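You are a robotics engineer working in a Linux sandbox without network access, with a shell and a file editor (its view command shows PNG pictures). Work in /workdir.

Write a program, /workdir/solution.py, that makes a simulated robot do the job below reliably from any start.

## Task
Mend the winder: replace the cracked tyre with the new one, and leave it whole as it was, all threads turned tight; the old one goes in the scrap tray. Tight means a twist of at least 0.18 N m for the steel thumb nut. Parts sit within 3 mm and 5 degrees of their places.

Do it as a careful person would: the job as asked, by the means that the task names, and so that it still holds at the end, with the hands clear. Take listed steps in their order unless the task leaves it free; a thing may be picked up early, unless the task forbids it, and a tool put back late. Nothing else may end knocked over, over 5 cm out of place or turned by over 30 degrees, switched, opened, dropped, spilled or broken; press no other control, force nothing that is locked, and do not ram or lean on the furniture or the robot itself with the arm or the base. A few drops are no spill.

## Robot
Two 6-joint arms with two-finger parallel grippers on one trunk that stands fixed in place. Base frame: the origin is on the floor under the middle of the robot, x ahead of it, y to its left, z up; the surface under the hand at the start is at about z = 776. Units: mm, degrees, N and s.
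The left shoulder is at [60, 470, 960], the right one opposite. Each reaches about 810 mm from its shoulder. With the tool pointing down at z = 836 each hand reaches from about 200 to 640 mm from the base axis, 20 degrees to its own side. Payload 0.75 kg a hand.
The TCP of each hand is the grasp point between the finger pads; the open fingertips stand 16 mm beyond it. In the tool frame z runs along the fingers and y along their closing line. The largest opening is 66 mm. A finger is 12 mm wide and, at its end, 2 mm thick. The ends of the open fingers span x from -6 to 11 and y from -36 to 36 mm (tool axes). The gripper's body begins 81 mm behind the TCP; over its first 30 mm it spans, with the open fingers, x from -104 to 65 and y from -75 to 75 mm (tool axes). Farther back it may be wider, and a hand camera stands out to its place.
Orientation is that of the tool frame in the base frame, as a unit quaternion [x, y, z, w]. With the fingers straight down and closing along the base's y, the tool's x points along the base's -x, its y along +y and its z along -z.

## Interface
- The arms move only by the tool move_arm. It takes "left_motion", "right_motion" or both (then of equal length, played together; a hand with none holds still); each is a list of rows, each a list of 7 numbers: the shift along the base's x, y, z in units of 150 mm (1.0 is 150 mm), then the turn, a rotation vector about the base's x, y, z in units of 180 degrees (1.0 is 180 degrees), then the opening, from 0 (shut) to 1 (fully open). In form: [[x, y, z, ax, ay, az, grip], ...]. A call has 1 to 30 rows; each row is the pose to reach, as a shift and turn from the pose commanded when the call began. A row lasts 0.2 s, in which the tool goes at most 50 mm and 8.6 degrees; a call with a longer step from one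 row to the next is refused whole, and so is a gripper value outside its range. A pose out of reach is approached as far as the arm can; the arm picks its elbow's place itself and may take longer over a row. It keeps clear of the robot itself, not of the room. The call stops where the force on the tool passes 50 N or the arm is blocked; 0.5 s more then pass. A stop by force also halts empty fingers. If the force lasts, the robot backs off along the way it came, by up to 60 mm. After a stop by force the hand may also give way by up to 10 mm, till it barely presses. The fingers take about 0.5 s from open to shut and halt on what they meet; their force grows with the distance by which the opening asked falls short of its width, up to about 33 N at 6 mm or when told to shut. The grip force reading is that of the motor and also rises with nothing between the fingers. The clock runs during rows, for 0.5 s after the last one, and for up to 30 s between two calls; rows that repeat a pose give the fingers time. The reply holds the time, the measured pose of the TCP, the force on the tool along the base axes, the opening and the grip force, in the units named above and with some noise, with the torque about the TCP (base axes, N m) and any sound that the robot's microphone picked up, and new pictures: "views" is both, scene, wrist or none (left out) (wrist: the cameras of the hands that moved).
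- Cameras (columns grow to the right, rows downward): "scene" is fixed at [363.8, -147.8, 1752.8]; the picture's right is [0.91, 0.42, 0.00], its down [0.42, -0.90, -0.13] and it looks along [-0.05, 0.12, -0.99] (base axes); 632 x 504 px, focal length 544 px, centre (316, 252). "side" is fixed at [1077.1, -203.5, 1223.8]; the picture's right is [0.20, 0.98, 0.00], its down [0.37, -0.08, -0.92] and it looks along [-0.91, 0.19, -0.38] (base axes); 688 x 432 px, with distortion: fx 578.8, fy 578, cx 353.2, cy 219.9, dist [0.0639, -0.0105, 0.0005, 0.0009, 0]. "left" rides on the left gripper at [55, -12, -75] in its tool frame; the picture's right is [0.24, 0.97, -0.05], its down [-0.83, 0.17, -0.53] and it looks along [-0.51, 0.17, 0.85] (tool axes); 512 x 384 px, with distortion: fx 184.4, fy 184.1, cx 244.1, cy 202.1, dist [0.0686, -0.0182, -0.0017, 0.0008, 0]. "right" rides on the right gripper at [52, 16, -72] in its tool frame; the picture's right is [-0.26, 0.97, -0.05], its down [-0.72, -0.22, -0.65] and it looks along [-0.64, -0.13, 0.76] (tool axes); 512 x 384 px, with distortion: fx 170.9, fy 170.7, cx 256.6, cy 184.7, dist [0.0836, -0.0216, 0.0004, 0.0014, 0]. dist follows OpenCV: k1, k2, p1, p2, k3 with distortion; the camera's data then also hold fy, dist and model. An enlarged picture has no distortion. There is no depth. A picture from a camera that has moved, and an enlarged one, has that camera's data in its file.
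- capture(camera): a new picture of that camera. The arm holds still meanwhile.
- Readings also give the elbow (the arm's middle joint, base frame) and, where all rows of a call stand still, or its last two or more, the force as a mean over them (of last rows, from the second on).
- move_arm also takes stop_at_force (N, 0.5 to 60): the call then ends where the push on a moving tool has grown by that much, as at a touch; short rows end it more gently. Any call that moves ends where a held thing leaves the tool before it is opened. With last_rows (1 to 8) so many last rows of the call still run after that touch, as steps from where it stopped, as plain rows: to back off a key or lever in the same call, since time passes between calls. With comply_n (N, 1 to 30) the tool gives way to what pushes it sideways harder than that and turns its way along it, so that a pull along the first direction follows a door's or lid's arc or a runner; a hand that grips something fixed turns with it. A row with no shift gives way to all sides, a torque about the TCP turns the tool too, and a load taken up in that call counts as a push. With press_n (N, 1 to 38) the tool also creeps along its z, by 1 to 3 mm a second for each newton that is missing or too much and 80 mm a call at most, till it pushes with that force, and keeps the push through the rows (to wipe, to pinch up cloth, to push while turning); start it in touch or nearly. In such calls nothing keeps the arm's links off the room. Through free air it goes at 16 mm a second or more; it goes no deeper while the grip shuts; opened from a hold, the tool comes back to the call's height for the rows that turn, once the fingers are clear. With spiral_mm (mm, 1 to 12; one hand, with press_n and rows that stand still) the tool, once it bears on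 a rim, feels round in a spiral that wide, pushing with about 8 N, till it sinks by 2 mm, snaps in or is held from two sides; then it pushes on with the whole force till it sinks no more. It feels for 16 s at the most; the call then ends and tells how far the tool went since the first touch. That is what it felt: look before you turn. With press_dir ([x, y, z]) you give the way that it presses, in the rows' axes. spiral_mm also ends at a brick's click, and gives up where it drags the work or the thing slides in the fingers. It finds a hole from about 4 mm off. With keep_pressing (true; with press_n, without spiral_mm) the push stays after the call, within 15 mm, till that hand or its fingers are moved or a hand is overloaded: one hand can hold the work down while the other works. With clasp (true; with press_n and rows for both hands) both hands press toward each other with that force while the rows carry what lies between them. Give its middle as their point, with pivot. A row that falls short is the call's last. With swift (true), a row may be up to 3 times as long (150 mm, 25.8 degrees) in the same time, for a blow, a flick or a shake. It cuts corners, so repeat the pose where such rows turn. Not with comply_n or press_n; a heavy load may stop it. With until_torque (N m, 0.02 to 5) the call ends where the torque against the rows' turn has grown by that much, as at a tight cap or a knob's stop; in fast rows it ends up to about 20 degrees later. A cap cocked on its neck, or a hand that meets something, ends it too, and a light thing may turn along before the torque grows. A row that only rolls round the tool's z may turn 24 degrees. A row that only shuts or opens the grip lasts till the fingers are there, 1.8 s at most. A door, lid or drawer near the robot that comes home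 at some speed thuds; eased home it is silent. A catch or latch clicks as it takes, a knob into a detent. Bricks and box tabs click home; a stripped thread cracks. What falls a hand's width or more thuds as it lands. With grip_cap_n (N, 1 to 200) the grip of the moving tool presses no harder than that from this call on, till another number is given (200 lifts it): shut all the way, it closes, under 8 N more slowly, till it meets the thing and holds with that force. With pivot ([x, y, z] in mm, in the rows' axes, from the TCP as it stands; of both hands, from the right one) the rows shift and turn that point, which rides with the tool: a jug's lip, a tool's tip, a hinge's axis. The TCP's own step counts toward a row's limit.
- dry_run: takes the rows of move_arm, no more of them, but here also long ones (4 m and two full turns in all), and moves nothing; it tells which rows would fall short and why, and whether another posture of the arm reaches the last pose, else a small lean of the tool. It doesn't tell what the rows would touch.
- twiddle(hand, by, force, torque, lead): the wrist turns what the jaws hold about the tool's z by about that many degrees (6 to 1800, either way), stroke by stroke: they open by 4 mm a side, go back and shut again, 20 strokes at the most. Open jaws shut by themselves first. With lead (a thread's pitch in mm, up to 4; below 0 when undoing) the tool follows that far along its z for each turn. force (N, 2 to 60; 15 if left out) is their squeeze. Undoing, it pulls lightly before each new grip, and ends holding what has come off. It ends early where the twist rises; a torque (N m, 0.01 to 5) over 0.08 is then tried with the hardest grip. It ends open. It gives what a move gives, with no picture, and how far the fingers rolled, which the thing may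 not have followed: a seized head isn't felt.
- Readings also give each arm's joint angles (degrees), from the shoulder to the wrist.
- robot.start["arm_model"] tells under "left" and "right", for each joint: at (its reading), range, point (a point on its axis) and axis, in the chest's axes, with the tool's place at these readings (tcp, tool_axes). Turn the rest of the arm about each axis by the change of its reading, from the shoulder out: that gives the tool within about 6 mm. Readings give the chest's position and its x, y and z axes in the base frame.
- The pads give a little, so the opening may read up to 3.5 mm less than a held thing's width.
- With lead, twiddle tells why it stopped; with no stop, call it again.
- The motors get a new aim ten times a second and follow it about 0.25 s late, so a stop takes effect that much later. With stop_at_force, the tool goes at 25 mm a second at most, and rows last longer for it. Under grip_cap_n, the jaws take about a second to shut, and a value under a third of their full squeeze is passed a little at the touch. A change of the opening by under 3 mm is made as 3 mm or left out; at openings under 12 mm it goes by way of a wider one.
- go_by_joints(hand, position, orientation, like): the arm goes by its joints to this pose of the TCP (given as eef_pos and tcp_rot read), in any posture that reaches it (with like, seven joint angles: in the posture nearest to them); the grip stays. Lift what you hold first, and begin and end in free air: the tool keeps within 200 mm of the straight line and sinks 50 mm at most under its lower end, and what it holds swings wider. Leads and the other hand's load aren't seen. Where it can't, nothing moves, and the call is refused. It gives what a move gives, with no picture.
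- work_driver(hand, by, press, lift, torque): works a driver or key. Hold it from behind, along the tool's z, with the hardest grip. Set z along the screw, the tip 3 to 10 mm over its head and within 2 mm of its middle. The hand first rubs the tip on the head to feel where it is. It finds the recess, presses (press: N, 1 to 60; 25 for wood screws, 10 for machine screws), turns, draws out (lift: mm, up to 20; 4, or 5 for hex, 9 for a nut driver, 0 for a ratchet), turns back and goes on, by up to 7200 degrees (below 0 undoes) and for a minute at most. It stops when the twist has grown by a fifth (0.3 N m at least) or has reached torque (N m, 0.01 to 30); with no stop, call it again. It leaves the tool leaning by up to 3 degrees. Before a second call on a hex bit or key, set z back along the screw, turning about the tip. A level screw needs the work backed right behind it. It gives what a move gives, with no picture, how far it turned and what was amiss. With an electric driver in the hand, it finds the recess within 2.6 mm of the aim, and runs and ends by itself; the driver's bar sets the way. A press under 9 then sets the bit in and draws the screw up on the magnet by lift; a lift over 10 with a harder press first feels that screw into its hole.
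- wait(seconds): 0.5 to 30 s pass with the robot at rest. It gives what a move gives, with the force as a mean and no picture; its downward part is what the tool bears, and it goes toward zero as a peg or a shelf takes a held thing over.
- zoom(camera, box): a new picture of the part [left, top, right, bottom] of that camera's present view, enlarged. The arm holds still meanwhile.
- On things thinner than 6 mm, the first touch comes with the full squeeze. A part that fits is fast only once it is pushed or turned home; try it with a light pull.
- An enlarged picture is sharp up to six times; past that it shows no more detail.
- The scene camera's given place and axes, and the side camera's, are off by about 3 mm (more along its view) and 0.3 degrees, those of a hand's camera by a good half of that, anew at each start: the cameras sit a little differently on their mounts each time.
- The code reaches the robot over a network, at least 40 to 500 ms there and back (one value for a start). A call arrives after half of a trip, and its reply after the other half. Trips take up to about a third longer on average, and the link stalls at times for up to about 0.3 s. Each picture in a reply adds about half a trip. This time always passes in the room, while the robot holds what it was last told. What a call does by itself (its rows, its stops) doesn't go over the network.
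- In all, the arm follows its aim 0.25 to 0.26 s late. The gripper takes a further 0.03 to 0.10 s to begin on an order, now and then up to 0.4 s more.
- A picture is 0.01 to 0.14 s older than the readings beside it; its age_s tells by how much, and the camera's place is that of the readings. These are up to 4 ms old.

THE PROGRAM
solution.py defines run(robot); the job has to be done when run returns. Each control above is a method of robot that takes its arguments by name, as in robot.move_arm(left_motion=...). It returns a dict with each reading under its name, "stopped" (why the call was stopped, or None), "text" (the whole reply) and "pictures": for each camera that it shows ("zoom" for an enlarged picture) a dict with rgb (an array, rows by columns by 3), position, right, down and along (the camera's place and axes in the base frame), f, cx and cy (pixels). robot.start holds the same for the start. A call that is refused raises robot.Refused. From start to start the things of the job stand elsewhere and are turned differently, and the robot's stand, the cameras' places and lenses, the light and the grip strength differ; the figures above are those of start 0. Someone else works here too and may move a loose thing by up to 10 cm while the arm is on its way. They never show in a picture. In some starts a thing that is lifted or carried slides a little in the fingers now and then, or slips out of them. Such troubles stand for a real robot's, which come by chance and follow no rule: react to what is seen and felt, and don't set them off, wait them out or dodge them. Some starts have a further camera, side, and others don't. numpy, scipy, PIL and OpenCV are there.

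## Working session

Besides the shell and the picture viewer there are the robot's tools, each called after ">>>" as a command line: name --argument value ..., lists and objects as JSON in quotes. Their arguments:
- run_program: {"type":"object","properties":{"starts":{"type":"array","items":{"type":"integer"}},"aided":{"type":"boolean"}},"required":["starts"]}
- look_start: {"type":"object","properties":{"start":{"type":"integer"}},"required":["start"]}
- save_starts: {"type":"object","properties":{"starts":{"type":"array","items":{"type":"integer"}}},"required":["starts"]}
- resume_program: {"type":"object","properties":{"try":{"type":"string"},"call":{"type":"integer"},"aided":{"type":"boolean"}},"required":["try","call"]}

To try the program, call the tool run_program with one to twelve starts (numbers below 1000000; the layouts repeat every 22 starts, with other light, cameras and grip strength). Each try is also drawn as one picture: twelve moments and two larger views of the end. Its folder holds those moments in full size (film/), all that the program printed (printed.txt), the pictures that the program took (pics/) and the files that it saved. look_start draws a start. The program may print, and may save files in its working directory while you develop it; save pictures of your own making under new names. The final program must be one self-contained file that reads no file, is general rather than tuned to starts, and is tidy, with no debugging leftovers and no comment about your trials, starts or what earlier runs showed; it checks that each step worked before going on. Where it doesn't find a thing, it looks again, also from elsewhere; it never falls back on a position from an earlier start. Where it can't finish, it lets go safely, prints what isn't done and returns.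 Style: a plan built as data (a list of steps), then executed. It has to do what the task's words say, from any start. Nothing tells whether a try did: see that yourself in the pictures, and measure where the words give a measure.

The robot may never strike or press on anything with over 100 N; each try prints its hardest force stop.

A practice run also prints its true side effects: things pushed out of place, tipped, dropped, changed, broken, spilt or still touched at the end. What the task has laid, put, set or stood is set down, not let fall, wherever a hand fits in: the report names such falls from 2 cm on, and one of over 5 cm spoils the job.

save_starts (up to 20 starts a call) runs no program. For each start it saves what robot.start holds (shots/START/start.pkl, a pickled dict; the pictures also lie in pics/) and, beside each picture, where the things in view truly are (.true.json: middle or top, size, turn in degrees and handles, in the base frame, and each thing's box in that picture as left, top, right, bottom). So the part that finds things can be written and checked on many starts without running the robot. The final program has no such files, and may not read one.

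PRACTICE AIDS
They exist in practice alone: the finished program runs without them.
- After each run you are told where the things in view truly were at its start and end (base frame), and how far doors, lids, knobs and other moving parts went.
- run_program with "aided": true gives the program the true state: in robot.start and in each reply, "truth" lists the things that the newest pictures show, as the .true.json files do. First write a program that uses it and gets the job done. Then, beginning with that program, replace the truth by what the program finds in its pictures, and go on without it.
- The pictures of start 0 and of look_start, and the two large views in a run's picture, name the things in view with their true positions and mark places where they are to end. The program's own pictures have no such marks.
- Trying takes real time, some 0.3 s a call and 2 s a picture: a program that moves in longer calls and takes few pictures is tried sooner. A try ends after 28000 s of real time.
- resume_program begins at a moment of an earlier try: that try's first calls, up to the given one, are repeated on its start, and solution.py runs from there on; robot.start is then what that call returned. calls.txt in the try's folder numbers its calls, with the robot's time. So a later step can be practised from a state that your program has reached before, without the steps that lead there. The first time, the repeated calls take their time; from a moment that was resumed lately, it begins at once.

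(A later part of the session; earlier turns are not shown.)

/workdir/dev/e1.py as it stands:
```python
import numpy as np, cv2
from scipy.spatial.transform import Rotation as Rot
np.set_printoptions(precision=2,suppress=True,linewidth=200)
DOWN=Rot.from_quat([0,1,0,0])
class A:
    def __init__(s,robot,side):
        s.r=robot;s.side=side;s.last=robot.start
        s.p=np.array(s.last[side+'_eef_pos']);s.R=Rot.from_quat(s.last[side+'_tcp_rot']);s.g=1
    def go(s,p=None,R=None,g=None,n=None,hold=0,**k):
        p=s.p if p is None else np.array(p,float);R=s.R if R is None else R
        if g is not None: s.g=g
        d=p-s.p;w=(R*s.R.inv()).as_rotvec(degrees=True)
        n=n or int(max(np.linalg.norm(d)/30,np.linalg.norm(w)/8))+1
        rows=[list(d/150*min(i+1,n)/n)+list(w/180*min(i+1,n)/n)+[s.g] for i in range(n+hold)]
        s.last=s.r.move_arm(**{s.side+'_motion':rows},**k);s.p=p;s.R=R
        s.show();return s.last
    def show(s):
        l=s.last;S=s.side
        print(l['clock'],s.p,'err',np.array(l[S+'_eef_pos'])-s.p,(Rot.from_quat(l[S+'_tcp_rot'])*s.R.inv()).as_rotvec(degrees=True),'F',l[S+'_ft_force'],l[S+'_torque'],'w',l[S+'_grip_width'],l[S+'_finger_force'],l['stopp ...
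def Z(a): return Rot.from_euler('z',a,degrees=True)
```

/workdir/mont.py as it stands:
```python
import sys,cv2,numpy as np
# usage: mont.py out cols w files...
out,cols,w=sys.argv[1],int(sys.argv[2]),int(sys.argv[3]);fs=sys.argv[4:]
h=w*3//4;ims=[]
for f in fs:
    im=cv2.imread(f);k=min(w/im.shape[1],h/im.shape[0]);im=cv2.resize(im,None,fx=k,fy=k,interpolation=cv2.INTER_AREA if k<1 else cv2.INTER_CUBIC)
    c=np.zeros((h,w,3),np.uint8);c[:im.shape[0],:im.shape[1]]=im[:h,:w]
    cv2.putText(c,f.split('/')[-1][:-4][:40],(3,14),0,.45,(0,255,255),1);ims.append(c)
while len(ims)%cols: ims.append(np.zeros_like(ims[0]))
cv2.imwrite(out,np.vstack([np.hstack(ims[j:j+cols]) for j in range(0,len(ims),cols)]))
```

```bash
cd /workdir; cat > dev/kin.py <<'E'
JOINTS = [0, 1, 3, 4, 5, 6]
def turn(axis, deg):
    return cv2.Rodrigues(np.asarray(axis, float) * np.radians(deg))[0]
def rotvec(R):
    return Rot.from_matrix(R).as_rotvec()
class Chain:
    def __init__(self, start, side):
        m = start["arm_model"][side]
        C = np.array(start["chest axes"], float).T
        o = np.array(start["chest position"], float)
        self.at = np.array(m["at"], float)[JOINTS]
        self.range = np.array(m["range"], float)[JOINTS]
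        self.point = np.array(m["point"], float)[JOINTS] @ C.T + o
        axis = np.array(m["axis"], float)[JOINTS] @ C.T
        self.axis = axis / np.linalg.norm(axis, axis=1)[:, None]
        self.tcp = C @ np.array(m["tcp"], float) + o
        self.R = Rot.from_matrix(C @ np.array(m["tool_axes"], float).T).as_matrix()
    def forward(self, q):
        R, t = np.eye(3), np.zeros(3)
        axes, points = [], []
        for a, p, d in zip(self.axis, self.point, q - self.at):
            axes.append(R @ a); points.append(R @ p + t)
            T = turn(a, d)
            t = t + R @ (p - T @ p); R = R @ T
        tcp = R @ self.tcp + t
        axes = np.array(axes)
        J = np.vstack([np.cross(axes, tcp - np.array(points)).T, axes.T]) * np.pi / 180
        return tcp, R @ self.R, J
    def inverse(self, p, R, q):
        q = np.array(q, float); W = np.array([1, 1, 1, 300, 300, 300.])
        for _ in range(60):
            p1, R1, J = self.forward(q)
            e = np.r_[p - p1, rotvec(R @ R1.T)] * W
            if np.linalg.norm(e) < 1e-3: break
            J = J * W[:, None]
            d = np.linalg.solve(J.T @ J + 1e-3 * np.eye(6), J.T @ e)
            q += d * min(1, 20 / np.abs(d).max())
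        return q
E
cat > dev/an1.py <<'E'
exec(open('dev/e1.py').read());exec(open('dev/kin.py').read())
import pickle,sys
L=pickle.load(open(sys.argv[1]+'/log.pkl','rb'));s=L[0][2];S='right'
ch=Chain(s,S);p=np.array(s[S+'_eef_pos']);R=Rot.from_quat(s[S+'_tcp_rot']).as_matrix()
for i,(n,k,r) in enumerate(L[1:]):
    if n!='move_arm':continue
    row=np.array(k[S+'_motion'][-1]);p=p+row[:3]*150;R=Rot.from_rotvec(row[3:6]*np.pi).as_matrix()@R
    q=np.array(r[S+'_joint angles'])[JOINTS];qc=ch.inverse(p,R,q)
    pm=np.array(r[S+'_eef_pos']);Rm=Rot.from_quat(r[S+'_tcp_rot']).as_matrix()
    qm=ch.inverse(pm,Rm,q);pf,_,J=ch.forward(q)
    tau=-(J*180/np.pi).T@np.r_[np.array(r[S+'_ft_force'])/1000,r[S+'_torque']]
    if i<42 or i>60: print(i,q,qc-q,'tau',tau,(pf-pm).round(1))
E
python3 dev/an1.py runs/004_start0 | tr -s ' '
```

```text
0 [50.1 40.5 61.8 0. 78.3 49.9] [-0.08 1.39 -2.4 0.03 0.43 0.08] tau [-0.32 -2.42 -5.94 -0.21 -4.38 -0.02] [-0.2 -0.2 -0.1]
4 [50.1 40.9 61.2 0. 78.3 49.9] [-0.16 1.15 -2.09 0.03 0.56 -0. ] tau [-0.1 -1.85 -5.63 -0.15 -4.25 -0.01] [-0.1 0.1 -0.1]
5 [50.1 41.2 60.8 0. 78.3 49.9] [-0.24 1.01 -1.99 0.03 0.69 -0.09] tau [-0.01 -2.4 -6.13 -0.07 -4.28 -0.02] [-0.1 -0. -0.5]
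6 [50.1 41.4 60.5 0. 78.3 49.9] [-0.32 0.97 -1.98 0.03 0.83 -0.17] tau [-0.56 -2.51 -6.16 -0.31 -4.19 -0.01] [-0.1 -0.3 -0.6]
7 [50.1 41.4 60.5 0. 78.3 49.9] [-0.4 1.14 -2.28 0.03 0.96 -0.25] tau [-0.32 -2.1 -5.9 -0.19 -4.14 -0.02] [-0.1 -0.3 -0.6]
8 [49.9 41.6 59.9 0. 78.5 49.9] [-0.28 1.1 -1.98 0.03 0.9 -0.33] tau [-0.81 -2.36 -6.03 -0.4 -4.1 -0.04] [ 0.3 -0.3 0.2]
9 [49.9 41.8 59.7 0. 78.5 49.8] [-0.36 1.06 -2.08 0.03 1.04 -0.31] tau [-0.54 -3. -6.35 -0.28 -4.1 -0.03] [-0.3 0.3 0.4]
10 [49.9 41.8 59.7 0. 78.5 49.8] [-0.28 0.9 -1.78 0.03 0.9 -0.23] tau [-0.29 -2.81 -6.38 -0.19 -4.21 -0.01] [-0.4 0.3 0.4]
11 [49.9 41.8 59.7 0. 78.5 49.8] [-0.2 0.74 -1.48 0.03 0.76 -0.15] tau [-0.02 1.2 1.39 -0.13 0.59 -0.04] [-0.4 0.3 0.4]
12 [49.9 41.8 60.2 0. 78.4 49.8] [-0.12 0.57 -1.68 0.03 0.73 -0.07] tau [-0.15 2.45 3.6 -0.15 1.85 0.01] [-0.5 -0. -0. ]
13 [49.9 41.8 60.3 0. 78.3 49.8] [-0.04 0.41 -1.49 0.03 0.69 0.01] tau [-0.5 2.48 3.61 -0.3 1.83 -0.02] [-0.2 0.1 0.1]
14 [49.9 41.8 60.7 0. 78.1 49.8] [ 0.04 0.25 -1.59 0.03 0.76 0.1 ] tau [ 0.16 1.5 2.6 -0.02 1.45 0.01] [-0.3 0.3 0.1]
15 [49.9 41.8 61.1 0. 78. 49.8] [ 0.12 0.09 -1.7 0.03 0.73 0.18] tau [0.43 1.84 3.91 0.06 2.39 0.02] [-0.4 -0. -0.3]
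16 [50. 41.8 61.1 0. 77.9 49.9] [ 0.1 -0.06 -1.41 0.03 0.7 0.16] tau [0.27 2.14 4.01 0.02 2.34 0.03] [-0.3 0.5 0.2]
17 [50. 41.8 61.1 0. 77.9 49.9] [ 0.19 -0.22 -1.12 0.03 0.57 0.24] tau [0.3 1.88 3.71 0.04 2.2 0. ] [0.2 0.1 0.2]
18 [50.1 41.8 61.5 0. 77.7 50.1] [ 0.17 -0.38 -1.24 0.03 0.64 0.12] tau [ 0.43 1.55 4.18 0.02 2.77 -0.02] [ 0.2 -0.2 -0.2]
19 [50.3 41.8 61.8 0. 77.6 50.2] [ 0.05 -0.53 -1.26 0.03 0.61 0.1 ] tau [ 0.25 1.76 4.79 -0.02 3.2 -0.01] [-0.2 0.3 0.2]
20 [50.3 41.8 62. 0. 77.5 50.3] [ 0.13 -0.69 -1.18 0.03 0.58 0.09] tau [ 0.08 1.9 5.04 -0.08 3.36 -0.03] [0.2 0. 0. ]
21 [50.4 41.8 62.5 0. 77.3 50.4] [ 0.11 -0.84 -1.4 0.03 0.66 0.07] tau [0.28 1.87 5.67 0.01 3.9 0.01] [0.1 0. 0.2]
22 [50.2 41.8 61.8 0. 77.7 50.2] [-0.18 0.09 -2.4 0.03 1.03 -0.22] tau [ 0.17 -3.24 -4.36 -0.08 -2.08 -0.06] [ 0.3 -0.3 0.3]
23 [50.2 41.8 61. 0. 78.1 50.2] [-0.11 0.28 -1.95 0.03 0.79 -0.15] tau [ 0.5 -2.2 -3.85 0.11 -2.19 -0.02] [ 0.3 -0.2 0.5]
24 [50.2 41.8 61. 0. 78.1 50.2] [-0.04 0.47 -2.3 0.03 0.95 -0.09] tau [-0.15 -2.35 -4.02 -0.14 -2.31 -0.02] [ 0.3 -0.2 0.5]
25 [50.2 41.8 60.6 0. 78.2 50.2] [ 0.03 0.67 -2.25 0.03 1.01 -0.02] tau [ 0.16 -2.25 -4.23 -0.07 -2.55 -0.02] [ 0.1 -0.2 0.1]
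26 [50.2 41.8 60. 0. 78.4 50.2] [ 0.09 0.86 -2.01 0.03 0.97 0.05] tau [ 0.3 -2.6 -5.78 0.02 -3.75 -0.02] [ 0.3 -0. -0. ]
27 [50.2 42. 59.2 0. 78.8 50.2] [ 0.16 0.85 -1.57 0.03 0.73 0.12] tau [ 0.51 -2.61 -6.3 0.11 -4.27 -0.04] [ 0.6 -0.2 -0.1]
28 [50.2 42. 59.2 0. 78.8 50.2] [ 0.23 1.05 -1.93 0.03 0.9 0.18] tau [ 0.14 -2.54 -6.24 -0.02 -4.25 0.02] [ 0.5 -0.3 0. ]
29 [50.2 42. 59.2 0. 78.8 50.2] [ 0.16 0.85 -1.57 0.03 0.73 0.12] tau [ 0.11 0.84 -0.7 -0.01 -1.14 -0.01] [ 0.5 -0.3 0. ]
30 [50.2 42. 59.2 0. 78.8 50.2] [ 0.09 0.66 -1.21 0.03 0.57 0.05] tau [ 0.11 1.54 1. -0.06 -0.02 -0.01] [ 0.5 -0.3 0. ]
31 [50.2 42. 59.4 0. 78.7 50.2] [ 0.03 0.47 -1.05 0.03 0.51 -0.02] tau [-0.19 2.78 3.06 -0.2 1.21 -0.04] [ 0.4 -0.3 0.2]
32 [50.2 42. 59.8 0. 78.5 50.2] [-0.04 0.27 -1.1 0.03 0.55 -0.09] tau [ 0.02 2.59 3.36 -0.14 1.56 -0.04] [ 0.3 -0.2 0.1]
33 [50.2 42. 60.2 0. 78.4 50.2] [-0.11 0.08 -1.15 0.03 0.49 -0.15] tau [ 0.36 2.16 3.92 -0.02 2.29 -0.06] [0.5 0.2 0.1]
34 [50.2 42. 60.3 0. 78.3 50.2] [-0.18 -0.11 -0.9 0.03 0.43 -0.22] tau [ 0.21 2.2 4.04 -0.07 2.38 -0.04] [ 0.4 0.2 -0.1]
35 [50.2 42. 61. 0. 77.9 50.2] [-0.25 -0.3 -1.26 0.03 0.67 -0.29] tau [-0.21 2.03 4.31 -0.17 2.67 -0.04] [ 0.5 -0. 0.3]
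36 [50.2 42. 61.1 0. 77.9 50.1] [-0.31 -0.48 -1.01 0.03 0.52 -0.26] tau [-0.21 1.72 4.31 -0.13 2.81 -0.04] [-0.2 0.1 0.2]
37 [50.1 42. 61.6 0. 77.7 50. ] [-0.28 -0.67 -1.17 0.03 0.56 -0.23] tau [-0.3 1.57 4.63 -0.2 3.14 -0.06] [-0.2 0.2 0.2]
38 [50. 42. 61.8 0. 77.6 49.9] [-0.25 -0.85 -1.04 0.03 0.51 -0.2 ] tau [-0.11 1.7 5.05 -0.16 3.47 -0.05] [0. 0.3 0.5]
39 [49.9 42. 62.4 0. 77.4 49.8] [-0.22 -1.04 -1.3 0.03 0.56 -0.17] tau [ 0.23 1.11 5.41 -0.02 4.05 -0.05] [-0. 0. 0.2]
40 [49.9 42. 62.8 0. 77.2 49.8] [-0.29 -1.22 -1.37 0.03 0.61 -0.24] tau [ 0.11 1.59 6.01 -0.04 4.32 -0.05] [-0.1 0.1 0.4]
41 [49.9 42. 61.6 0. 77.7 49.8] [ 0.12 -0.11 -2.2 0.03 1.03 0.18] tau [-0.13 -2.95 -4.12 -0.13 -2.01 -0.01] [ 0. -0.3 0.3]
61 [ 50.3 42. 60.1 -0.9 79.1 140.4] [-0.27 -0.13 -0.66 0.93 -0.46 -0.41] tau [ 0.4 -1.26 -2.6 0.09 -1.77 -0.01] [ 0.2 -0.1 0.2]
63 [50.4 42. 60.1 -0.7 78.6 95.8] [-0.38 -0.12 -0.67 0.74 0.08 -0.82] tau [-0.29 1.53 2.63 -0.07 1.65 0. ] [-0.4 0.2 0.1]
65 [50.3 42. 60.8 -0.1 77.9 50.7] [-0.28 -0.11 -1.4 0.13 0.83 -0.72] tau [-0.79 0.01 0.4 -0.25 0.3 -0.02] [-0.2 0.4 0.3]
67 [50. 42. 60.8 0.6 78. 5.4] [ 0.03 -0.09 -1.42 -0.6 0.76 -0.41] tau [ 0.27 -0.91 -1.07 -0.04 -0.32 -0.04] [-0.4 0.2 0.4]
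69 [ 49.9 42. 59.7 0.8 79.5 -40.1] [ 0.13 -0.09 -0.33 -0.83 -0.75 0.1 ] tau [-0.36 -2.48 -5.59 -0.11 -3.66 -0.01] [-0.2 0.4 0.1]
71 [ 49.8 42.1 59.2 0.8 80.3 -84.9] [ 0.24 -0.2 0.18 -0.85 -1.59 -0.09] tau [-0.57 -0.47 -2.9 -0.29 -2.45 -0.01] [-0. -0.3 0.2]
73 [ 49.8 42.6 58.3 0.2 81. -129.5] [ 0.24 -0.71 1.11 -0.24 -2.34 -0.49] tau [ 0.08 0.93 -0.14 -0.06 -0.74 -0.05] [ 0.2 -0.3 -0.5]
75 [49.8 42.6 59.6 0.7 79.6 4.4] [ 0.23 -1.16 -1.32 -0.7 0.72 0.59] tau [0.33 1.51 5.69 0.23 4.22 0.04] [-0.2 0.2 -0.1]
77 [49.8 42.6 59.6 0.7 80.1 4.7] [ 0.23 -1.16 -1.32 -0.7 0.22 0.29] tau [-0.3 -3.68 -3.68 0.01 -1.29 0.04] [-0.2 -0.1 -0.2]
79 [49.8 42.6 59.5 0.7 80.2 4.7] [ 0.23 -1.16 -1.22 -0.7 0.12 0.29] tau [ 0.04 -3.72 -3.67 -0.06 -1.26 -0.01] [-0.1 -0. 0. ]
81 [49.8 42.6 59.5 0.7 80.2 4.7] [ 0.23 -1.16 -1.22 -0.7 0.12 0.29] tau [ 0.11 -3.61 -3.7 -0.04 -1.36 -0.03] [-0. 0.1 -0.4]
83 [49.8 42.6 59.5 0.7 80.2 4.7] [ 0.23 -1.16 -1.22 -0.7 0.12 0.29] tau [ 0.26 -2.99 -2.76 0.05 -0.87 -0. ] [-0. 0.1 -0.4]
85 [49.8 41.9 52.5 0.7 88.2 4.7] [ 0.23 -1.75 -1.49 -0.7 0.67 0.29] tau [-0.48 -3.84 -2.01 -0.1 0.34 -0.03] [-0.3 0.5 0.3]
86 [50.3 26.8 82.6 0.7 72.6 5.1] [ 0.49 -1.39 -0.43 -0.7 -0.14 0.65] tau [-0.14 0.53 5.3 -0. 3.58 0.05] [ 0.1 -0.2 0.4]
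87 [42.5 39.1 59.1 0.7 82.1 -2.7] [-0.01 1.2 -2.6 -0.71 1.14 0.16] tau [-0.58 -1.89 -5.43 -0.1 -3.82 0.01] [-0.2 0.1 -0.6]
88 [56.8 42.8 51.5 0.8 85.7 11.6] [ 0.59 0.91 -1.22 -0.79 0.34 0.75] tau [-0.11 -2.93 -6.52 -0.02 -4.75 0.02] [-0.2 0.3 0.6]
```

```bash
cd /workdir; P=runs/004_start0/pics; ls $P/*.png | xargs -n1 basename | tr '\n' ' '; python3 mont.py m.png 4 480 $(ls $P/*.png | sed -n '5p;9p;11p;12p;17p;19,23p;24p;26p')
```

```text
000_left.png 000_right.png 000_scene.png 000_side.png 073_right.png 075_zoom.png 076_right.png 077_zoom.png 078_right.png 080_zoom.png 081_right.png 082_zoom.png 083_right.png 085_zoom.png 086_right.png 087_zoom.png 088_right.png 090_zoom.png 093_zoom.png 095_zoom.png 097_zoom.png 100_zoom.png 102_zoom.png 103_right.png 104_right.png 106_right.png 107_right.png 
```

View /workdir/m.png

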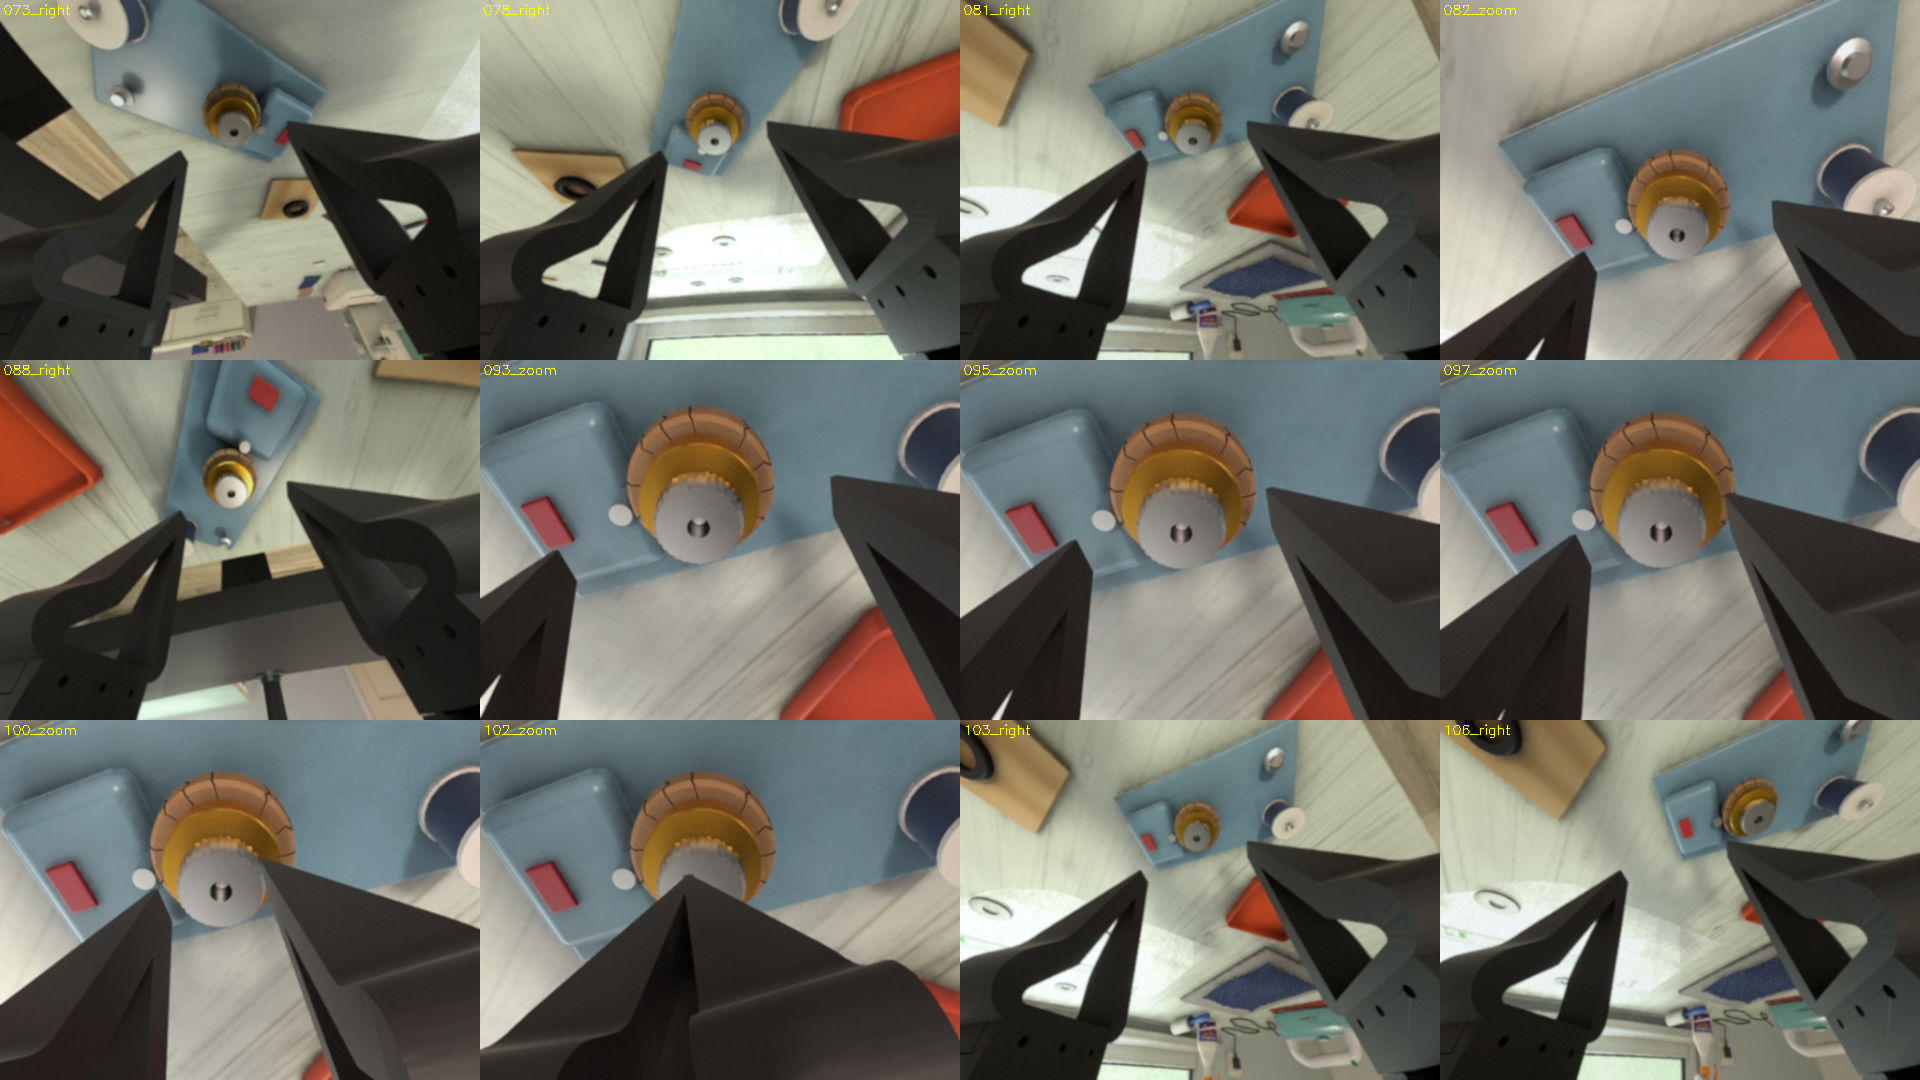

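```bash
cd /workdir; cat > dev/tri.py <<'E'
import json,numpy as np
np.set_printoptions(precision=1,suppress=True)
P='runs/003_start0/pics/'
def ray(n,u,v,k):
    c=json.load(open(P+n+'.json'));u/=k;v/=k
    d=np.array(c['along'])+np.array(c['right'])*(u-c['cx'])/c['f']+np.array(c['down'])*(v-c['cy'])/c['f']
    return np.array(c['position']),d/np.linalg.norm(d)
def tri(*rs):
    A=sum(np.eye(3)-np.outer(d,d) for o,d in rs);b=sum((np.eye(3)-np.outer(d,d))@o for o,d in rs)
    return np.linalg.solve(A,b)
ks=450/504;kd=600/688
pts={'nut':((303,243),(292,139)),'pin':((324,300),(268,200)),'sw':((350,359),(240,243)),'spool':((267,71),(386,112)),'spoolpin':((268,71),(386,100)),'tens':((179,125),(313,120)),'tensd':((179,127),(313,130)),
'c1':((279,434),(150,264)),'c2':((448,354),(302,319)),'c3':((292,31),(434,164)),'m1':((308,411),(183,245)),'m2':((414,360),(276,280)),'m3':((370,272),(316,233))}
o=None;a=np.radians(-40);R=np.array([[np.cos(a),np.sin(a),0],[-np.sin(a),np.cos(a),0],[0,0,1]])
for n,(s,d) in pts.items():
    X=tri(ray('005_zoom',*s,ks),ray('002_zoom',*d,kd))
    if o is None:o=X-[0,0,70];print(X)
    print(n,R@(X-o))
E
python3 dev/tri.py
```

```text
[406.9 -57.8 848.8]
nut [ 0.  0. 70.]
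pin [28.1 -0.1 45.3]
sw [58.9 -0.1 35. ]
spool [-81.9  21.6  54.8]
spoolpin [-80.9  21.3  63.3]
tens [-78.  -26.3  39.1]
tensd [-77.9 -26.2  32.1]
c1 [ 77.7 -45.8  18.3]
c2 [77.7 47.  14. ]
c3 [-99.6  47.   16.7]
m1 [ 72.5 -28.5  32.6]
m2 [72.4 28.7 28.8]
m3 [25.2 27.9 30.7]
```

```bash
mkdir -p /workdir/src; cd /workdir; cat > src/10_geom.py <<'E'


# ---------------------------------------------------------------- poses

def turn(axis, degrees):
    return cv2.Rodrigues(np.asarray(axis, float) * np.radians(degrees))[0]


def rotvec(R):
    """The rotation vector of a matrix, in degrees."""
    return Rotation.from_matrix(R).as_rotvec(degrees=True)


def pose(position=(0, 0, 0), R=None):
    T = np.eye(4)
    T[:3, 3] = position
    if R is not None:
        T[:3, :3] = R
    return T


def apply(T, points):
    return np.asarray(points, float) @ T[:3, :3].T + T[:3, 3]


def unit(v):
    v = np.asarray(v, float)
    return v / np.maximum(norm(v, axis=-1, keepdims=True), 1e-9)


def wrap(degrees):
    return (degrees + 180.0) % 360.0 - 180.0


def heading(v):
    return np.degrees(np.arctan2(v[1], v[0]))


def swing(a, b):
    """The shortest rotation that takes direction a to direction b."""
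    return turn(unit(np.cross(a, b)), angle(a, b))


def angle(a, b):
    return np.degrees(np.arctan2(norm(np.cross(a, b)), np.dot(a, b)))
E
cat > src/20_fit.py <<'E'


# ---------------------------------------------------------------- pictures and outline fitting

class View:
    """A picture with its camera. Colours are kept as log brightness, warmth and redness."""

    def __init__(self, picture, screens=()):
        self.rgb = np.asarray(picture["rgb"])
        self.size = np.array(self.rgb.shape[1::-1])
        self.eye = np.array(picture["position"], float)
        axes = np.array([picture["right"], picture["down"], picture["along"]], float).T
        self.R = Rotation.from_matrix(axes).as_matrix()
        self.f = np.array([picture["f"], picture.get("fy", picture["f"])], float)
        self.centre = np.array([picture["cx"], picture["cy"]], float) - 0.5
        self.dist = np.array(picture.get("dist", np.zeros(5)), float)
        self.screens = list(screens)
        self.colour = cv2.GaussianBlur(log_colour(self.rgb), (0, 0), 0.9)

    def project(self, points):
        c = (np.asarray(points, float) - self.eye) @ self.R
        depth = np.maximum(c[..., 2], 1e-3)
        x, y = c[..., 0] / depth, c[..., 1] / depth
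        k1, k2, p1, p2, k3 = self.dist
        r2 = np.minimum(x * x + y * y, 3.0)
        gain = 1 + r2 * (k1 + r2 * (k2 + r2 * k3))
        bend = 2 * np.clip(p1 * y + p2 * x, -0.1, 0.1)
        uv = np.stack([x * (gain + bend) + p2 * r2, y * (gain + bend) + p1 * r2], -1)
        return uv * self.f + self.centre

    def inside(self, uv, margin=3):
        return np.all((uv > margin) & (uv < self.size - 1 - margin), axis=-1)

    def pixels_per_mm(self, point):
        return self.f[0] / max((point - self.eye) @ self.R[:, 2], 1.0)

    def sample(self, uv):
        uv = np.clip(uv, -1e4, 1e4).astype(np.float32)
        return cv2.remap(self.colour, uv[..., 0], uv[..., 1], cv2.INTER_LINEAR,
                         borderMode=cv2.BORDER_REPLICATE)


def log_colour(rgb):
    r, g, b = np.moveaxis(np.log(np.asarray(rgb, np.float32) + 20), -1, 0)
    return np.stack([(r + g + b) / 3, r - b, r - g], -1)


class Solid:
    """A convex body, perhaps with a bore. Its edges are rows of point, tangent and two face normals."""
    bore = 0.0
    rounding = 0.0
    creases = False

    def flanks(self, eye):
        return np.zeros((0, 3)), np.zeros((0, 3))

    def outline(self, eye):
        """Points and tangents of the edges that show from the eye."""
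        point, tangent, a, b = np.moveaxis(self.edges, 1, 0)
        sight = unit(eye - point)
        facing_a, facing_b = (a * sight).sum(1) > 0, (b * sight).sum(1) > 0
        rim = facing_a != facing_b
        out = unit(np.cross(tangent, sight))
        out *= np.sign((out * (a + b)).sum(1))[:, None]
        point = point + self.rounding * (np.where(rim[:, None], out, unit(a + b)) - a - b)
        keep = rim | (facing_a & facing_b & self.creases)
        flank, along = self.flanks(eye)
        return np.vstack([point[keep], flank]), np.vstack([tangent[keep], along])

    def hides(self, points, eye):
        way = eye - points
        room = self.offsets - 0.15 - 0.45 * self.rounding - points @ self.normals.T
        rate = way @ self.normals.T
        at = room / np.where(np.abs(rate) < 1e-9, 1e-9, rate)
        enter = np.where(rate <= -1e-9, at, 0).max(1).clip(0)
        leave = np.where(rate > -1e-9, at, 1).min(1).clip(max=1)
        hit = enter < leave
        if self.bore:
            ends = [norm((points + t[:, None] * way)[:, :2] - self.at, axis=1) for t in (enter, leave)]
            hit &= np.maximum(*ends) > self.bore + 0.15 + 0.45 * self.rounding
        return hit


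class Drum(Solid):
    """An upright cylinder or ring."""

    def __init__(self, radius, foot, top, at=(0, 0), bore=0.0, rounding=0.0, creases=True):
        self.radius, self.foot, self.top, self.at = radius, foot, top, np.array(at, float)
        self.bore, self.rounding, self.creases = bore, rounding, creases
        edges = []
        for r, side in [(radius, 1)] + [(bore, -1)] * (bore > 0):
            out = circle(int(12 + 3 * r))
            for z, face in ((top, UP), (foot, -UP)):
                edges.append(np.stack([out * r + [*at, z], np.cross(UP, out), out * side, out * 0 + face], 1))
        self.edges = np.vstack(edges)
        out = circle(40)
        self.normals = np.vstack([out, UP, -UP])
        self.offsets = np.r_[radius + out[:, :2] @ self.at, top, -foot]

    def flanks(self, eye):
        towards = eye[:2] - self.at
        if norm(towards) < 1.2 * self.radius:
            return super().flanks(eye)
        spread = np.degrees(np.arccos(self.radius / norm(towards)))
        heights = np.arange(self.foot + self.rounding + 1, self.top - self.rounding, 2.5)
        points = [turn(UP, heading(towards) + s * spread)[:, 0] * self.radius + [*self.at, z]
                  for s in (-1, 1) for z in heights]
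        return np.reshape(points, (-1, 3)), np.tile(UP, (len(points), 1))


class Block(Solid):
    def __init__(self, low, high, rounding=0.0, pitch=3.0):
        self.rounding = rounding
        self.low, self.high = np.array(low, float), np.array(high, float)
        axes, edges = np.eye(3), []
        for i, s, t in itertools.product(range(3), (-1, 1), (-1, 1)):
            j, k = (i + 1) % 3, (i + 2) % 3
            for along in np.arange(low[i] + rounding + 1, high[i] - rounding - 0.5, pitch):
                point = np.where(s * axes[j] + t * axes[k] > 0, self.high, self.low)
                point[i] = along
                edges.append([point, axes[i], s * axes[j], t * axes[k]])
        self.edges = np.array(edges)
        self.normals = np.vstack([axes, -axes])
        self.offsets = np.r_[self.high, -self.low]


class Hull(Solid):
    """A body that only hides things."""

    def __init__(self, corners):
        planes = ConvexHull(corners).equations
        self.normals, self.offsets = planes[:, :3], -planes[:, 3]


def circle(count):
    a = np.arange(count) * 2 * np.pi / count
    return np.stack([np.cos(a), np.sin(a), 0 * a], 1)


def visible_outline(view, solids, T):
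    """The outline points of a body at pose T that the view shows: points, tangents, solid numbers."""
    eye = apply(inv(T), view.eye)
    parts = [solid.outline(eye) for solid in solids]
    points, tangents = (np.vstack([part[i] for part in parts]) for i in (0, 1))
    owner = np.concatenate([np.full(len(part[0]), i) for i, part in enumerate(parts)])
    keep = view.inside(view.project(apply(T, points)))
    for solid in solids:
        keep &= ~solid.hides(points, eye)
    for solid, where in view.screens:
        keep &= ~solid.hides(apply(inv(where) @ T, points), apply(inv(where), view.eye))
    return points[keep], tangents[keep], owner[keep]


def in_picture(view, T, points, tangents):
    """Pixels of outline points, and the outline's normals there."""
    uv = view.project(apply(T, points))
    along = unit(view.project(apply(T, points + 0.2 * tangents)) - uv)
    return uv, along[:, ::-1] * [1, -1]


def edge_offsets(view, uv, normals, reach):
    """For each outline pixel the way along its normal to the likeliest edge, and that edge's weight."""
    steps = np.arange(-int(2 * reach) - 3, int(2 * reach) + 4)
    line = uv[:, None] + steps[None, :, None] * normals[:, None]
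    beside = (normals[:, ::-1] * [1, -1])[:, None]
    profile = sum(view.sample(line + k * beside) for k in (-1.2, 0, 1.2)) / 3
    slope = norm(profile[:, 2:] - profile[:, :-2], axis=2) / 2
    before, here, after = slope[:, :-2], slope[:, 1:-1], slope[:, 2:]
    steps = steps[2:-2]
    weight = here ** 2 / (here ** 2 + EDGE_SLOPE ** 2) * ((here >= before) & (here > after))
    best = np.argmax(weight * here ** 0.3 * np.exp(-0.5 * (steps / reach) ** 2), axis=1)
    pick = np.arange(len(uv)), best
    bulge = np.maximum(2 * here[pick] - before[pick] - after[pick], 1e-6)
    return steps[best] + np.clip((after[pick] - before[pick]) / (2 * bulge), -0.5, 0.5), weight[pick]


def likely_shifts(view, solids, T, radius, count):
    """Poses, shifted across the view by up to the radius, where the outline lies best on edges."""
    points, tangents, _ = visible_outline(view, solids, T)
    if len(points) < 12:
        return [T]
    every = max(1, len(points) // 300)
    uv, normals = in_picture(view, T, points[::every], tangents[::every])
    scale = view.pixels_per_mm(apply(T, points.mean(0)))
    step = max(1.0, radius * scale / 22)
    colour = cv2.GaussianBlur(view.colour, (0, 0), 0.4 * step)
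    gx, gy = (cv2.Sobel(colour, cv2.CV_32F, *order, scale=1 / 8) for order in ((1, 0), (0, 1)))
    xx, xy, yy = (gx * gx).sum(2), (gx * gy).sum(2), (gy * gy).sum(2)
    total = xx + yy + EDGE_SLOPE ** 2
    fields = cv2.GaussianBlur(np.dstack([(xx - yy) / total, 2 * xy / total]), (0, 0), 0.7 * step + 0.5)
    span = np.arange(-radius * scale, radius * scale + 0.1, step)
    shifts = np.stack(np.meshgrid(span, span), -1)
    spots = (uv[:, None] + shifts.reshape(1, -1, 2)).astype(np.float32)
    found = cv2.remap(fields, spots[..., 0], spots[..., 1], cv2.INTER_LINEAR)
    wanted = np.stack([normals[:, 0] ** 2 - normals[:, 1] ** 2, 2 * normals[:, 0] * normals[:, 1]], 1)
    score = np.einsum("psk,pk->s", found, wanted).reshape(shifts.shape[:2])
    peaks = score == ndimage.maximum_filter(score, 5)
    best = shifts[peaks][np.argsort(-score[peaks])[:count]]
    return [pose(view.R[:, :2] @ shift / scale) @ T for shift in best]


def refine(view, solids, T, freedom, reaches):
    """Move a body's pose until its outline lies on the picture's edges.

    freedom holds the spreads that the pose is allowed: three shifts in mm along the body's
    axes, three turns in degrees about them, and its size in percent.
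    """
    freedom, moved = np.maximum(freedom, 1e-4), np.zeros(7)

    def changed(d):
        return T @ pose(d[:3], turn(d[3:6], 1) * (1 + d[6] / 100))

    for reach in reaches:
        points, tangents, owner = visible_outline(view, solids, T)
        if len(points) < 12:
            return Fit(T, 0.0, np.zeros(len(solids)), 0)
        uv, normals = in_picture(view, T, points, tangents)
        offset, weight = edge_offsets(view, uv, normals, reach)
        J = np.stack([((view.project(apply(changed(0.01 * e), points)) - uv) * normals).sum(1) / 0.01
                      for e in np.eye(7)], 1)
        d = np.zeros(7)
        for spread in (1.0, 0.6, 0.4, 0.4):
            w = weight / (1 + ((offset - J @ d) / (spread * reach)) ** 2) ** 2 / reach ** 2
            d = np.linalg.solve((J.T * w) @ J + np.diag(freedom ** -2.0),
                                (J.T * w) @ offset - moved / freedom ** 2)
        T, moved = changed(d), moved + d
    good = weight * np.exp(-0.5 * ((offset - J @ d) / 1.2) ** 2)
    shares = np.bincount(owner, good, len(solids)) / np.maximum(np.bincount(owner, None, len(solids)), 8)
    return Fit(T, good.mean(), shares, len(points))


def fit(view, solids, T, freedom, search=0.0, tries=3):
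    """The best fit of a body to a view, from a guess that may be off by the search radius."""
    guesses = [T] + (likely_shifts(view, solids, T, search, tries) if search else [])
    fits = [refine(view, solids, guess, freedom, (7, 5, 4, 3, 2, 2, 1.5)) for guess in guesses]
    return max(fits, key=lambda f: f.support)
E
cat > src/00_head.py <<'E'
"""Mend the bobbin winder."""
import itertools
from collections import namedtuple

import cv2
import numpy as np
from numpy.linalg import inv, norm
from scipy import ndimage
from scipy.spatial import ConvexHull
from scipy.spatial.transform import Rotation

UP = np.array([0.0, 0.0, 1.0])
EDGE_SLOPE = 0.02
Fit = namedtuple("Fit", "pose support shares count")
E
cat > dev/util.py <<'E'
import pickle,glob,json,sys,time
for f in sorted(glob.glob('/workdir/src/*.py')): exec(compile(open(f).read(),f,'exec'))
np.set_printoptions(precision=2,suppress=True,linewidth=200)
def load(run):
    d=glob.glob(f'/workdir/runs/{int(run):03d}_*')[0]
    L=pickle.load(open(d+'/log.pkl','rb'))
    for n,k,r in L:
        if isinstance(r,dict):
            for p in r.get('pictures',{}).values(): p['rgb']=cv2.imdecode(p['rgb'],1)
    return L
def tool(r,S): return pose(r[S+'_eef_pos'],Rotation.from_quat(r[S+'_tcp_rot']).as_matrix())
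def draw(view,items,k=2,text='',crop=None):
    im=cv2.resize(np.ascontiguousarray(view.rgb[:,:,::-1]),None,fx=k,fy=k,interpolation=cv2.INTER_CUBIC)
    for (solids,T),col in zip(items,[(0,255,0),(255,0,255),(0,255,255),(0,0,255)]):
        p,t,o=visible_outline(view,solids,T)
        for u in (view.project(apply(T,p))+.5)*k-.5: cv2.circle(im,(int(u[0]*8),int(u[1]*8)),6,col,-1,cv2.LINE_AA,3)
    if crop is not None: im=np.ascontiguousarray(im[int(crop[1]*k):int(crop[3]*k),int(crop[0]*k):int(crop[2]*k)])
    cv2.putText(im,text,(5,22),0,.7,(0,255,255),2)
    return im
def sheet(ims,cols=3,w=640,out='/workdir/m.png',ratio=.75):
    h=int(w*ratio);o=[]
    for im in ims:
        k=min(w/im.shape[1],h/im.shape[0]);im=cv2.resize(im,None,fx=k,fy=k,interpolation=cv2.INTER_AREA)
        c=np.zeros((h,w,3),np.uint8);c[:im.shape[0],:im.shape[1]]=im[:h,:w];o.append(c)
    while len(o)%cols:o.append(o[0]*0)
    cv2.imwrite(out,np.vstack([np.hstack(o[j:j+cols]) for j in range(0,len(o),cols)]))
E
cat > dev/m1.py <<'E'
exec(open('/workdir/dev/util.py').read())
D=dict(px0=-102.4,px1=79.6,py=48,pz=15,pr=3,mx0=22,mx1=76,my=32,mz=31,mr=7,sx0=54,sx1=63.6,sy=9,sz=34,pinx=28,pinr=3.8,pinz=45,
 spx=-81.5,spy=21.6,spr=13.5,spz=54.5,spt=3,spb=12.5,tx=-78,ty=-26.3,tr=7.5,tz=32,tyr=23,ty0=38,ty1=48.5,tyo=1.8,dr=18.2,d1=57.2,do=.5,nr=12.5,n0=60,n1=70.3,no=.8,nb=3.2)
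def model(D):
    g=type('o',(),D)
    return [Block((g.px0,-g.py,0),(g.px1,g.py,g.pz),g.pr),Block((g.mx0,-g.my,5),(g.mx1,g.my,g.mz),g.mr),Block((g.sx0,-g.sy,g.mz),(g.sx1,g.sy,g.sz),0.3,2),
     Drum(g.pinr,g.mz,g.pinz,(g.pinx,0)),Drum(g.spr,g.spz-g.spt,g.spz,(g.spx,g.spy),creases=False),Drum(g.spb,g.pz+g.spt,g.spz-g.spt,(g.spx,g.spy)),Drum(g.spr,g.pz,g.pz+g.spt,(g.spx,g.spy),creases=False),
     Drum(g.tr,g.tz-1,g.tz,(g.tx,g.ty),creases=False),
     Drum(g.tyr,g.ty0,g.ty1,rounding=g.tyo,creases=False),Drum(g.dr,g.ty1,g.d1,rounding=g.do,creases=False),Drum(g.nr,g.n0,g.n1,bore=g.nb,rounding=g.no,creases=False)]
def fingers(w):
    return [Hull([(x*hx,s*(w/2+y),z) for z,hx,t in [(18,6,4),(-30,17,23),(-60,22,32),(-85,22,32)] for x in(-1,1) for y in(-2,t)]) for s in(-1,1)]
W=pose([406,-57,776],turn(UP,-40))
views=[];tools=[]
for run in (3,4):
  for n,k,r in load(run)[1:]:
    if 'right_eef_pos' in r: last=r
    for c,p in r['pictures'].items():
        hand=k.get('camera',c)=='right'
        v=View(p,[(f,tool(last,'right')) for f in fingers(last['right_grip_width'])] if hand else [])
        if v.inside(v.project(W[:3,3]+[0,0,50])) and (hand or c=='zoom'): views.append(v);tools.append((tool(last,'right'),last['right_joint angles']) if hand else None)
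if __name__=='__main__':
  ims=[]
  for v,t in zip(views,tools):
    t0=time.time();f=fit(v,model(D),W,[20,20,20,10,10,10,0] if t else [5,5,5,.3,.3,1,0],search=20)
    s=''
    if t:
        Tt=W@inv(f.pose)@t[0];s=f'{Tt[:3,3]-t[0][:3,3]} {rotvec(Tt[:3,:3]@t[0][:3,:3].T)} {t[1][6]}'
    print(len(ims),round(f.support,2),f.count,s,round(time.time()-t0,2));ims.append(draw(v,[(model(D),f.pose)]))
  sheet([ims[i] for i in(1,3,6,12,13,18)])
E
python3 dev/m1.py
```

```text
Traceback (most recent call last):
  File "/workdir/dev/m1.py", line 15, in <module>
    for n,k,r in load(run)[1:]:
                 ~~~~^^^^^
  File "<string>", line 6, in load
FileNotFoundError: [Errno 2] No such file or directory: '/workdir/runs/003_start0/log.pkl'
```

View /workdir/m.png

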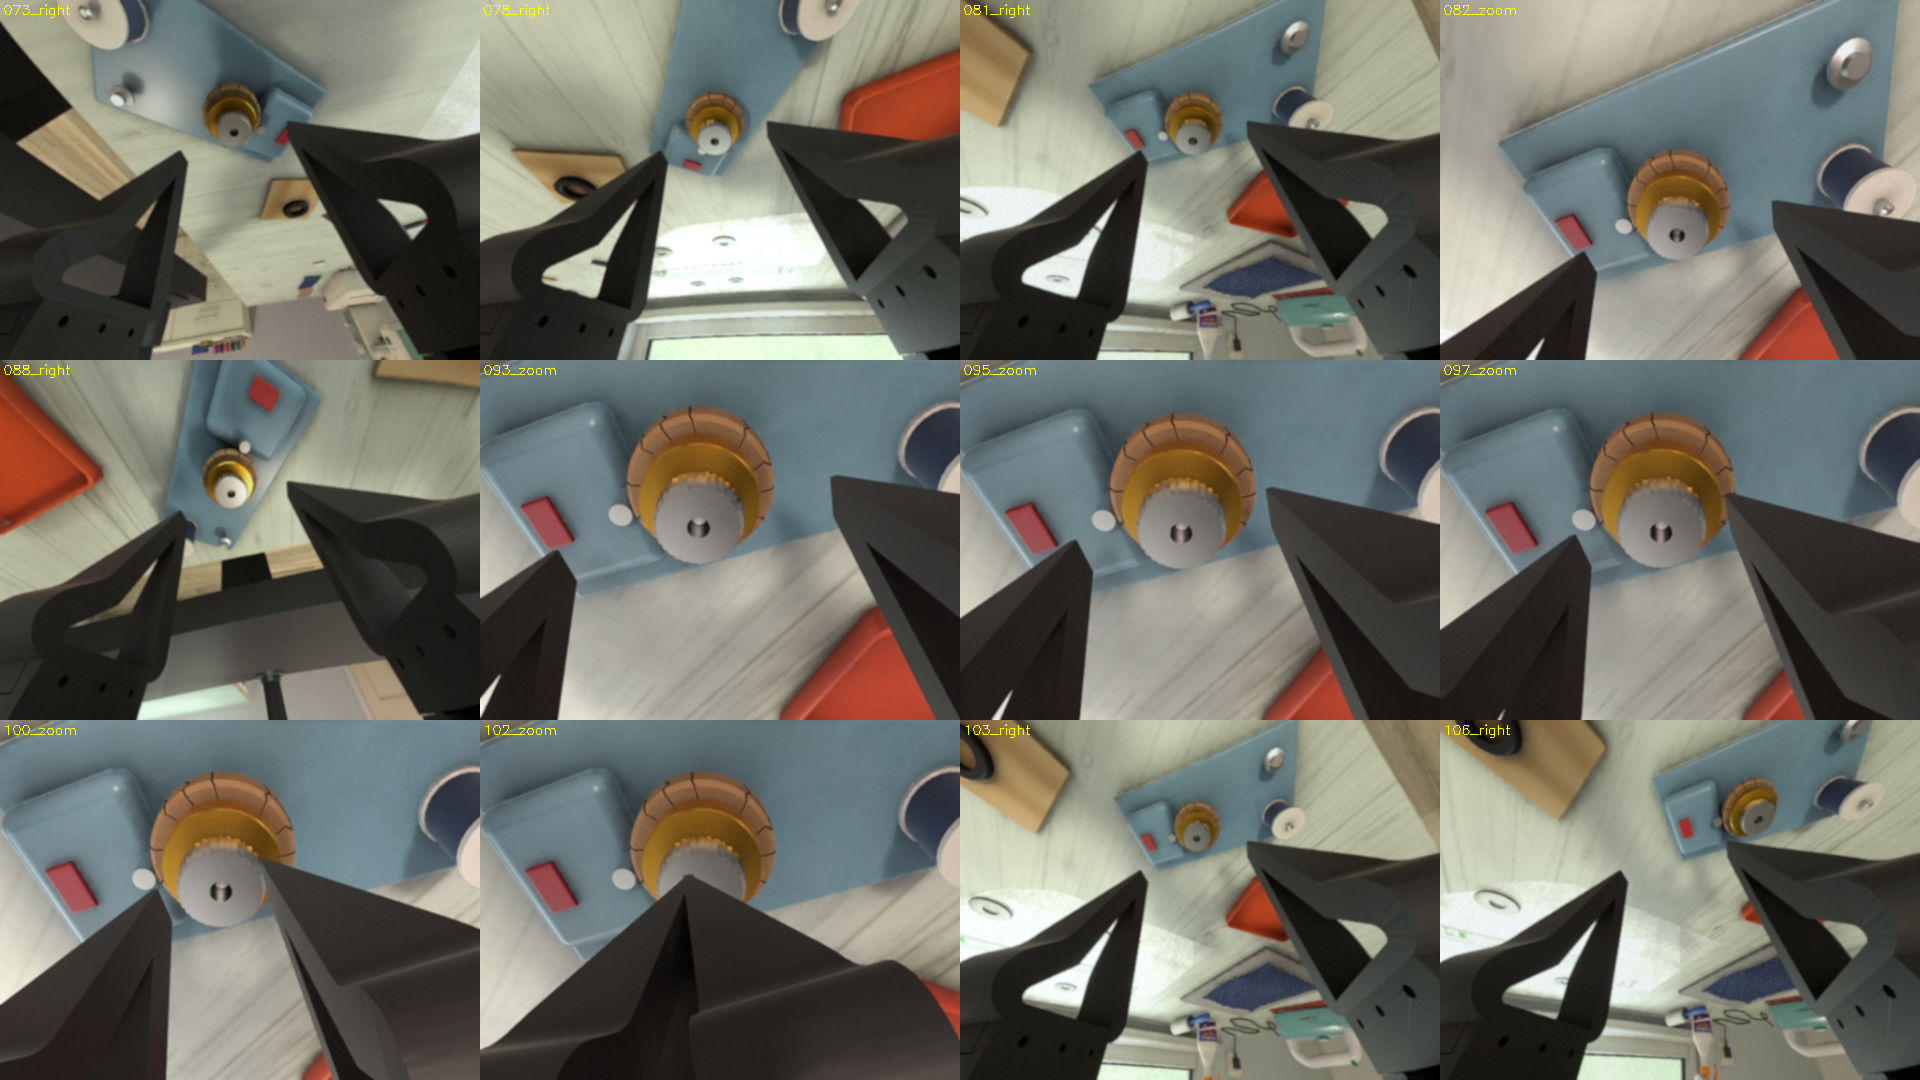

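```bash
cd /workdir; python3 - <<'E'
s=open('dev/m1.py').read()
s=s.replace("for run in (3,4):","""for n in (1,2,4,5):
    p=json.load(open(f'runs/003_start0/pics/00{n}_zoom.json'));p['rgb']=cv2.imread(f'runs/003_start0/pics/00{n}_zoom.png')[:,:,::-1];views.append(View(p));tools.append(None)
for run in (4,):""")
open('dev/m1.py','w').write(s)
E
python3 dev/m1.py | tr -s ' '
```

```text
0 0.53 493 0.2
1 0.71 602 0.17
2 0.73 356 0.17
3 0.77 693 0.17
4 0.75 490 [-1.33 4.98 -2.9 ] [-1.84 -3.08 1.68] 140.4 0.18
5 0.72 471 [-1.36 4.79 -2.69] [-1.79 -3.16 1.66] 140.4 0.17
6 0.81 381 [-2.2 3.38 -2.5 ] [-2.14 -3.22 1.53] 95.8 0.16
7 0.75 386 [-1.99 3.08 -2.3 ] [-1.85 -3.12 1.58] 95.8 0.16
8 0.77 435 [-1.75 2.57 -2.55] [-2.54 -3.53 1.32] 50.7 0.17
9 0.66 438 [-0.76 2.1 -3.21] [-2.28 -3.01 1.39] 50.7 0.17
10 0.78 543 [ 0.29 1.16 -2.4 ] [-2.09 -2.7 1.3 ] 5.4 0.17
11 0.67 543 [ 0.2 1.31 -2.26] [-2.18 -2.86 1.14] 5.4 0.18
12 0.77 541 [ 1.91 1.48 -2.41] [-1.58 -2.65 1.54] -40.1 0.19
13 0.73 546 [ 2.02 1.45 -2.2 ] [-1.53 -2.49 1.64] -40.1 0.18
14 0.72 614 [ 2.76 3. -2.58] [-1.54 -2.77 1.53] -84.9 0.17
15 0.66 618 [ 2.7 3.02 -2.71] [-1.59 -2.75 1.45] -84.9 0.17
16 0.72 556 [ 1.88 3.88 -2.5 ] [-1.16 -2.84 1.36] -129.5 0.17
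17 0.66 554 [ 1.86 4.39 -2.97] [-1.39 -2.79 1.49] -129.5 0.18
18 0.63 396 [ 0.89 1.46 -1.41] [-2.1 -2.22 1.38] 4.4 0.17
19 0.62 386 [ 0.43 1.58 -2.71] [-2.22 -2.94 0.92] 4.7 0.17
20 0.64 373 [ 0.52 1.61 -2.82] [-2.21 -2.93 0.87] 4.7 0.17
21 0.61 350 [ 0.57 1.79 -2.78] [-2.46 -2.89 0.93] 4.7 0.17
22 0.65 337 [ 0.56 1.87 -2.76] [-2.51 -2.89 0.89] 4.7 0.17
23 0.79 633 [ 0.52 1.28 -3.5 ] [-1.97 -2.78 0.9 ] 4.7 0.17
24 0.8 419 [ 1.77 1.32 -1.62] [-1.84 -2.49 1.89] 5.1 0.16
25 0.78 615 [-0.95 1.13 -0.8 ] [-2.57 -2.81 0.94] -2.7 0.1
26 0.8 577 [ 2.42 1.25 -2.71] [-1.44 -2.09 1.15] 11.6 0.18
```

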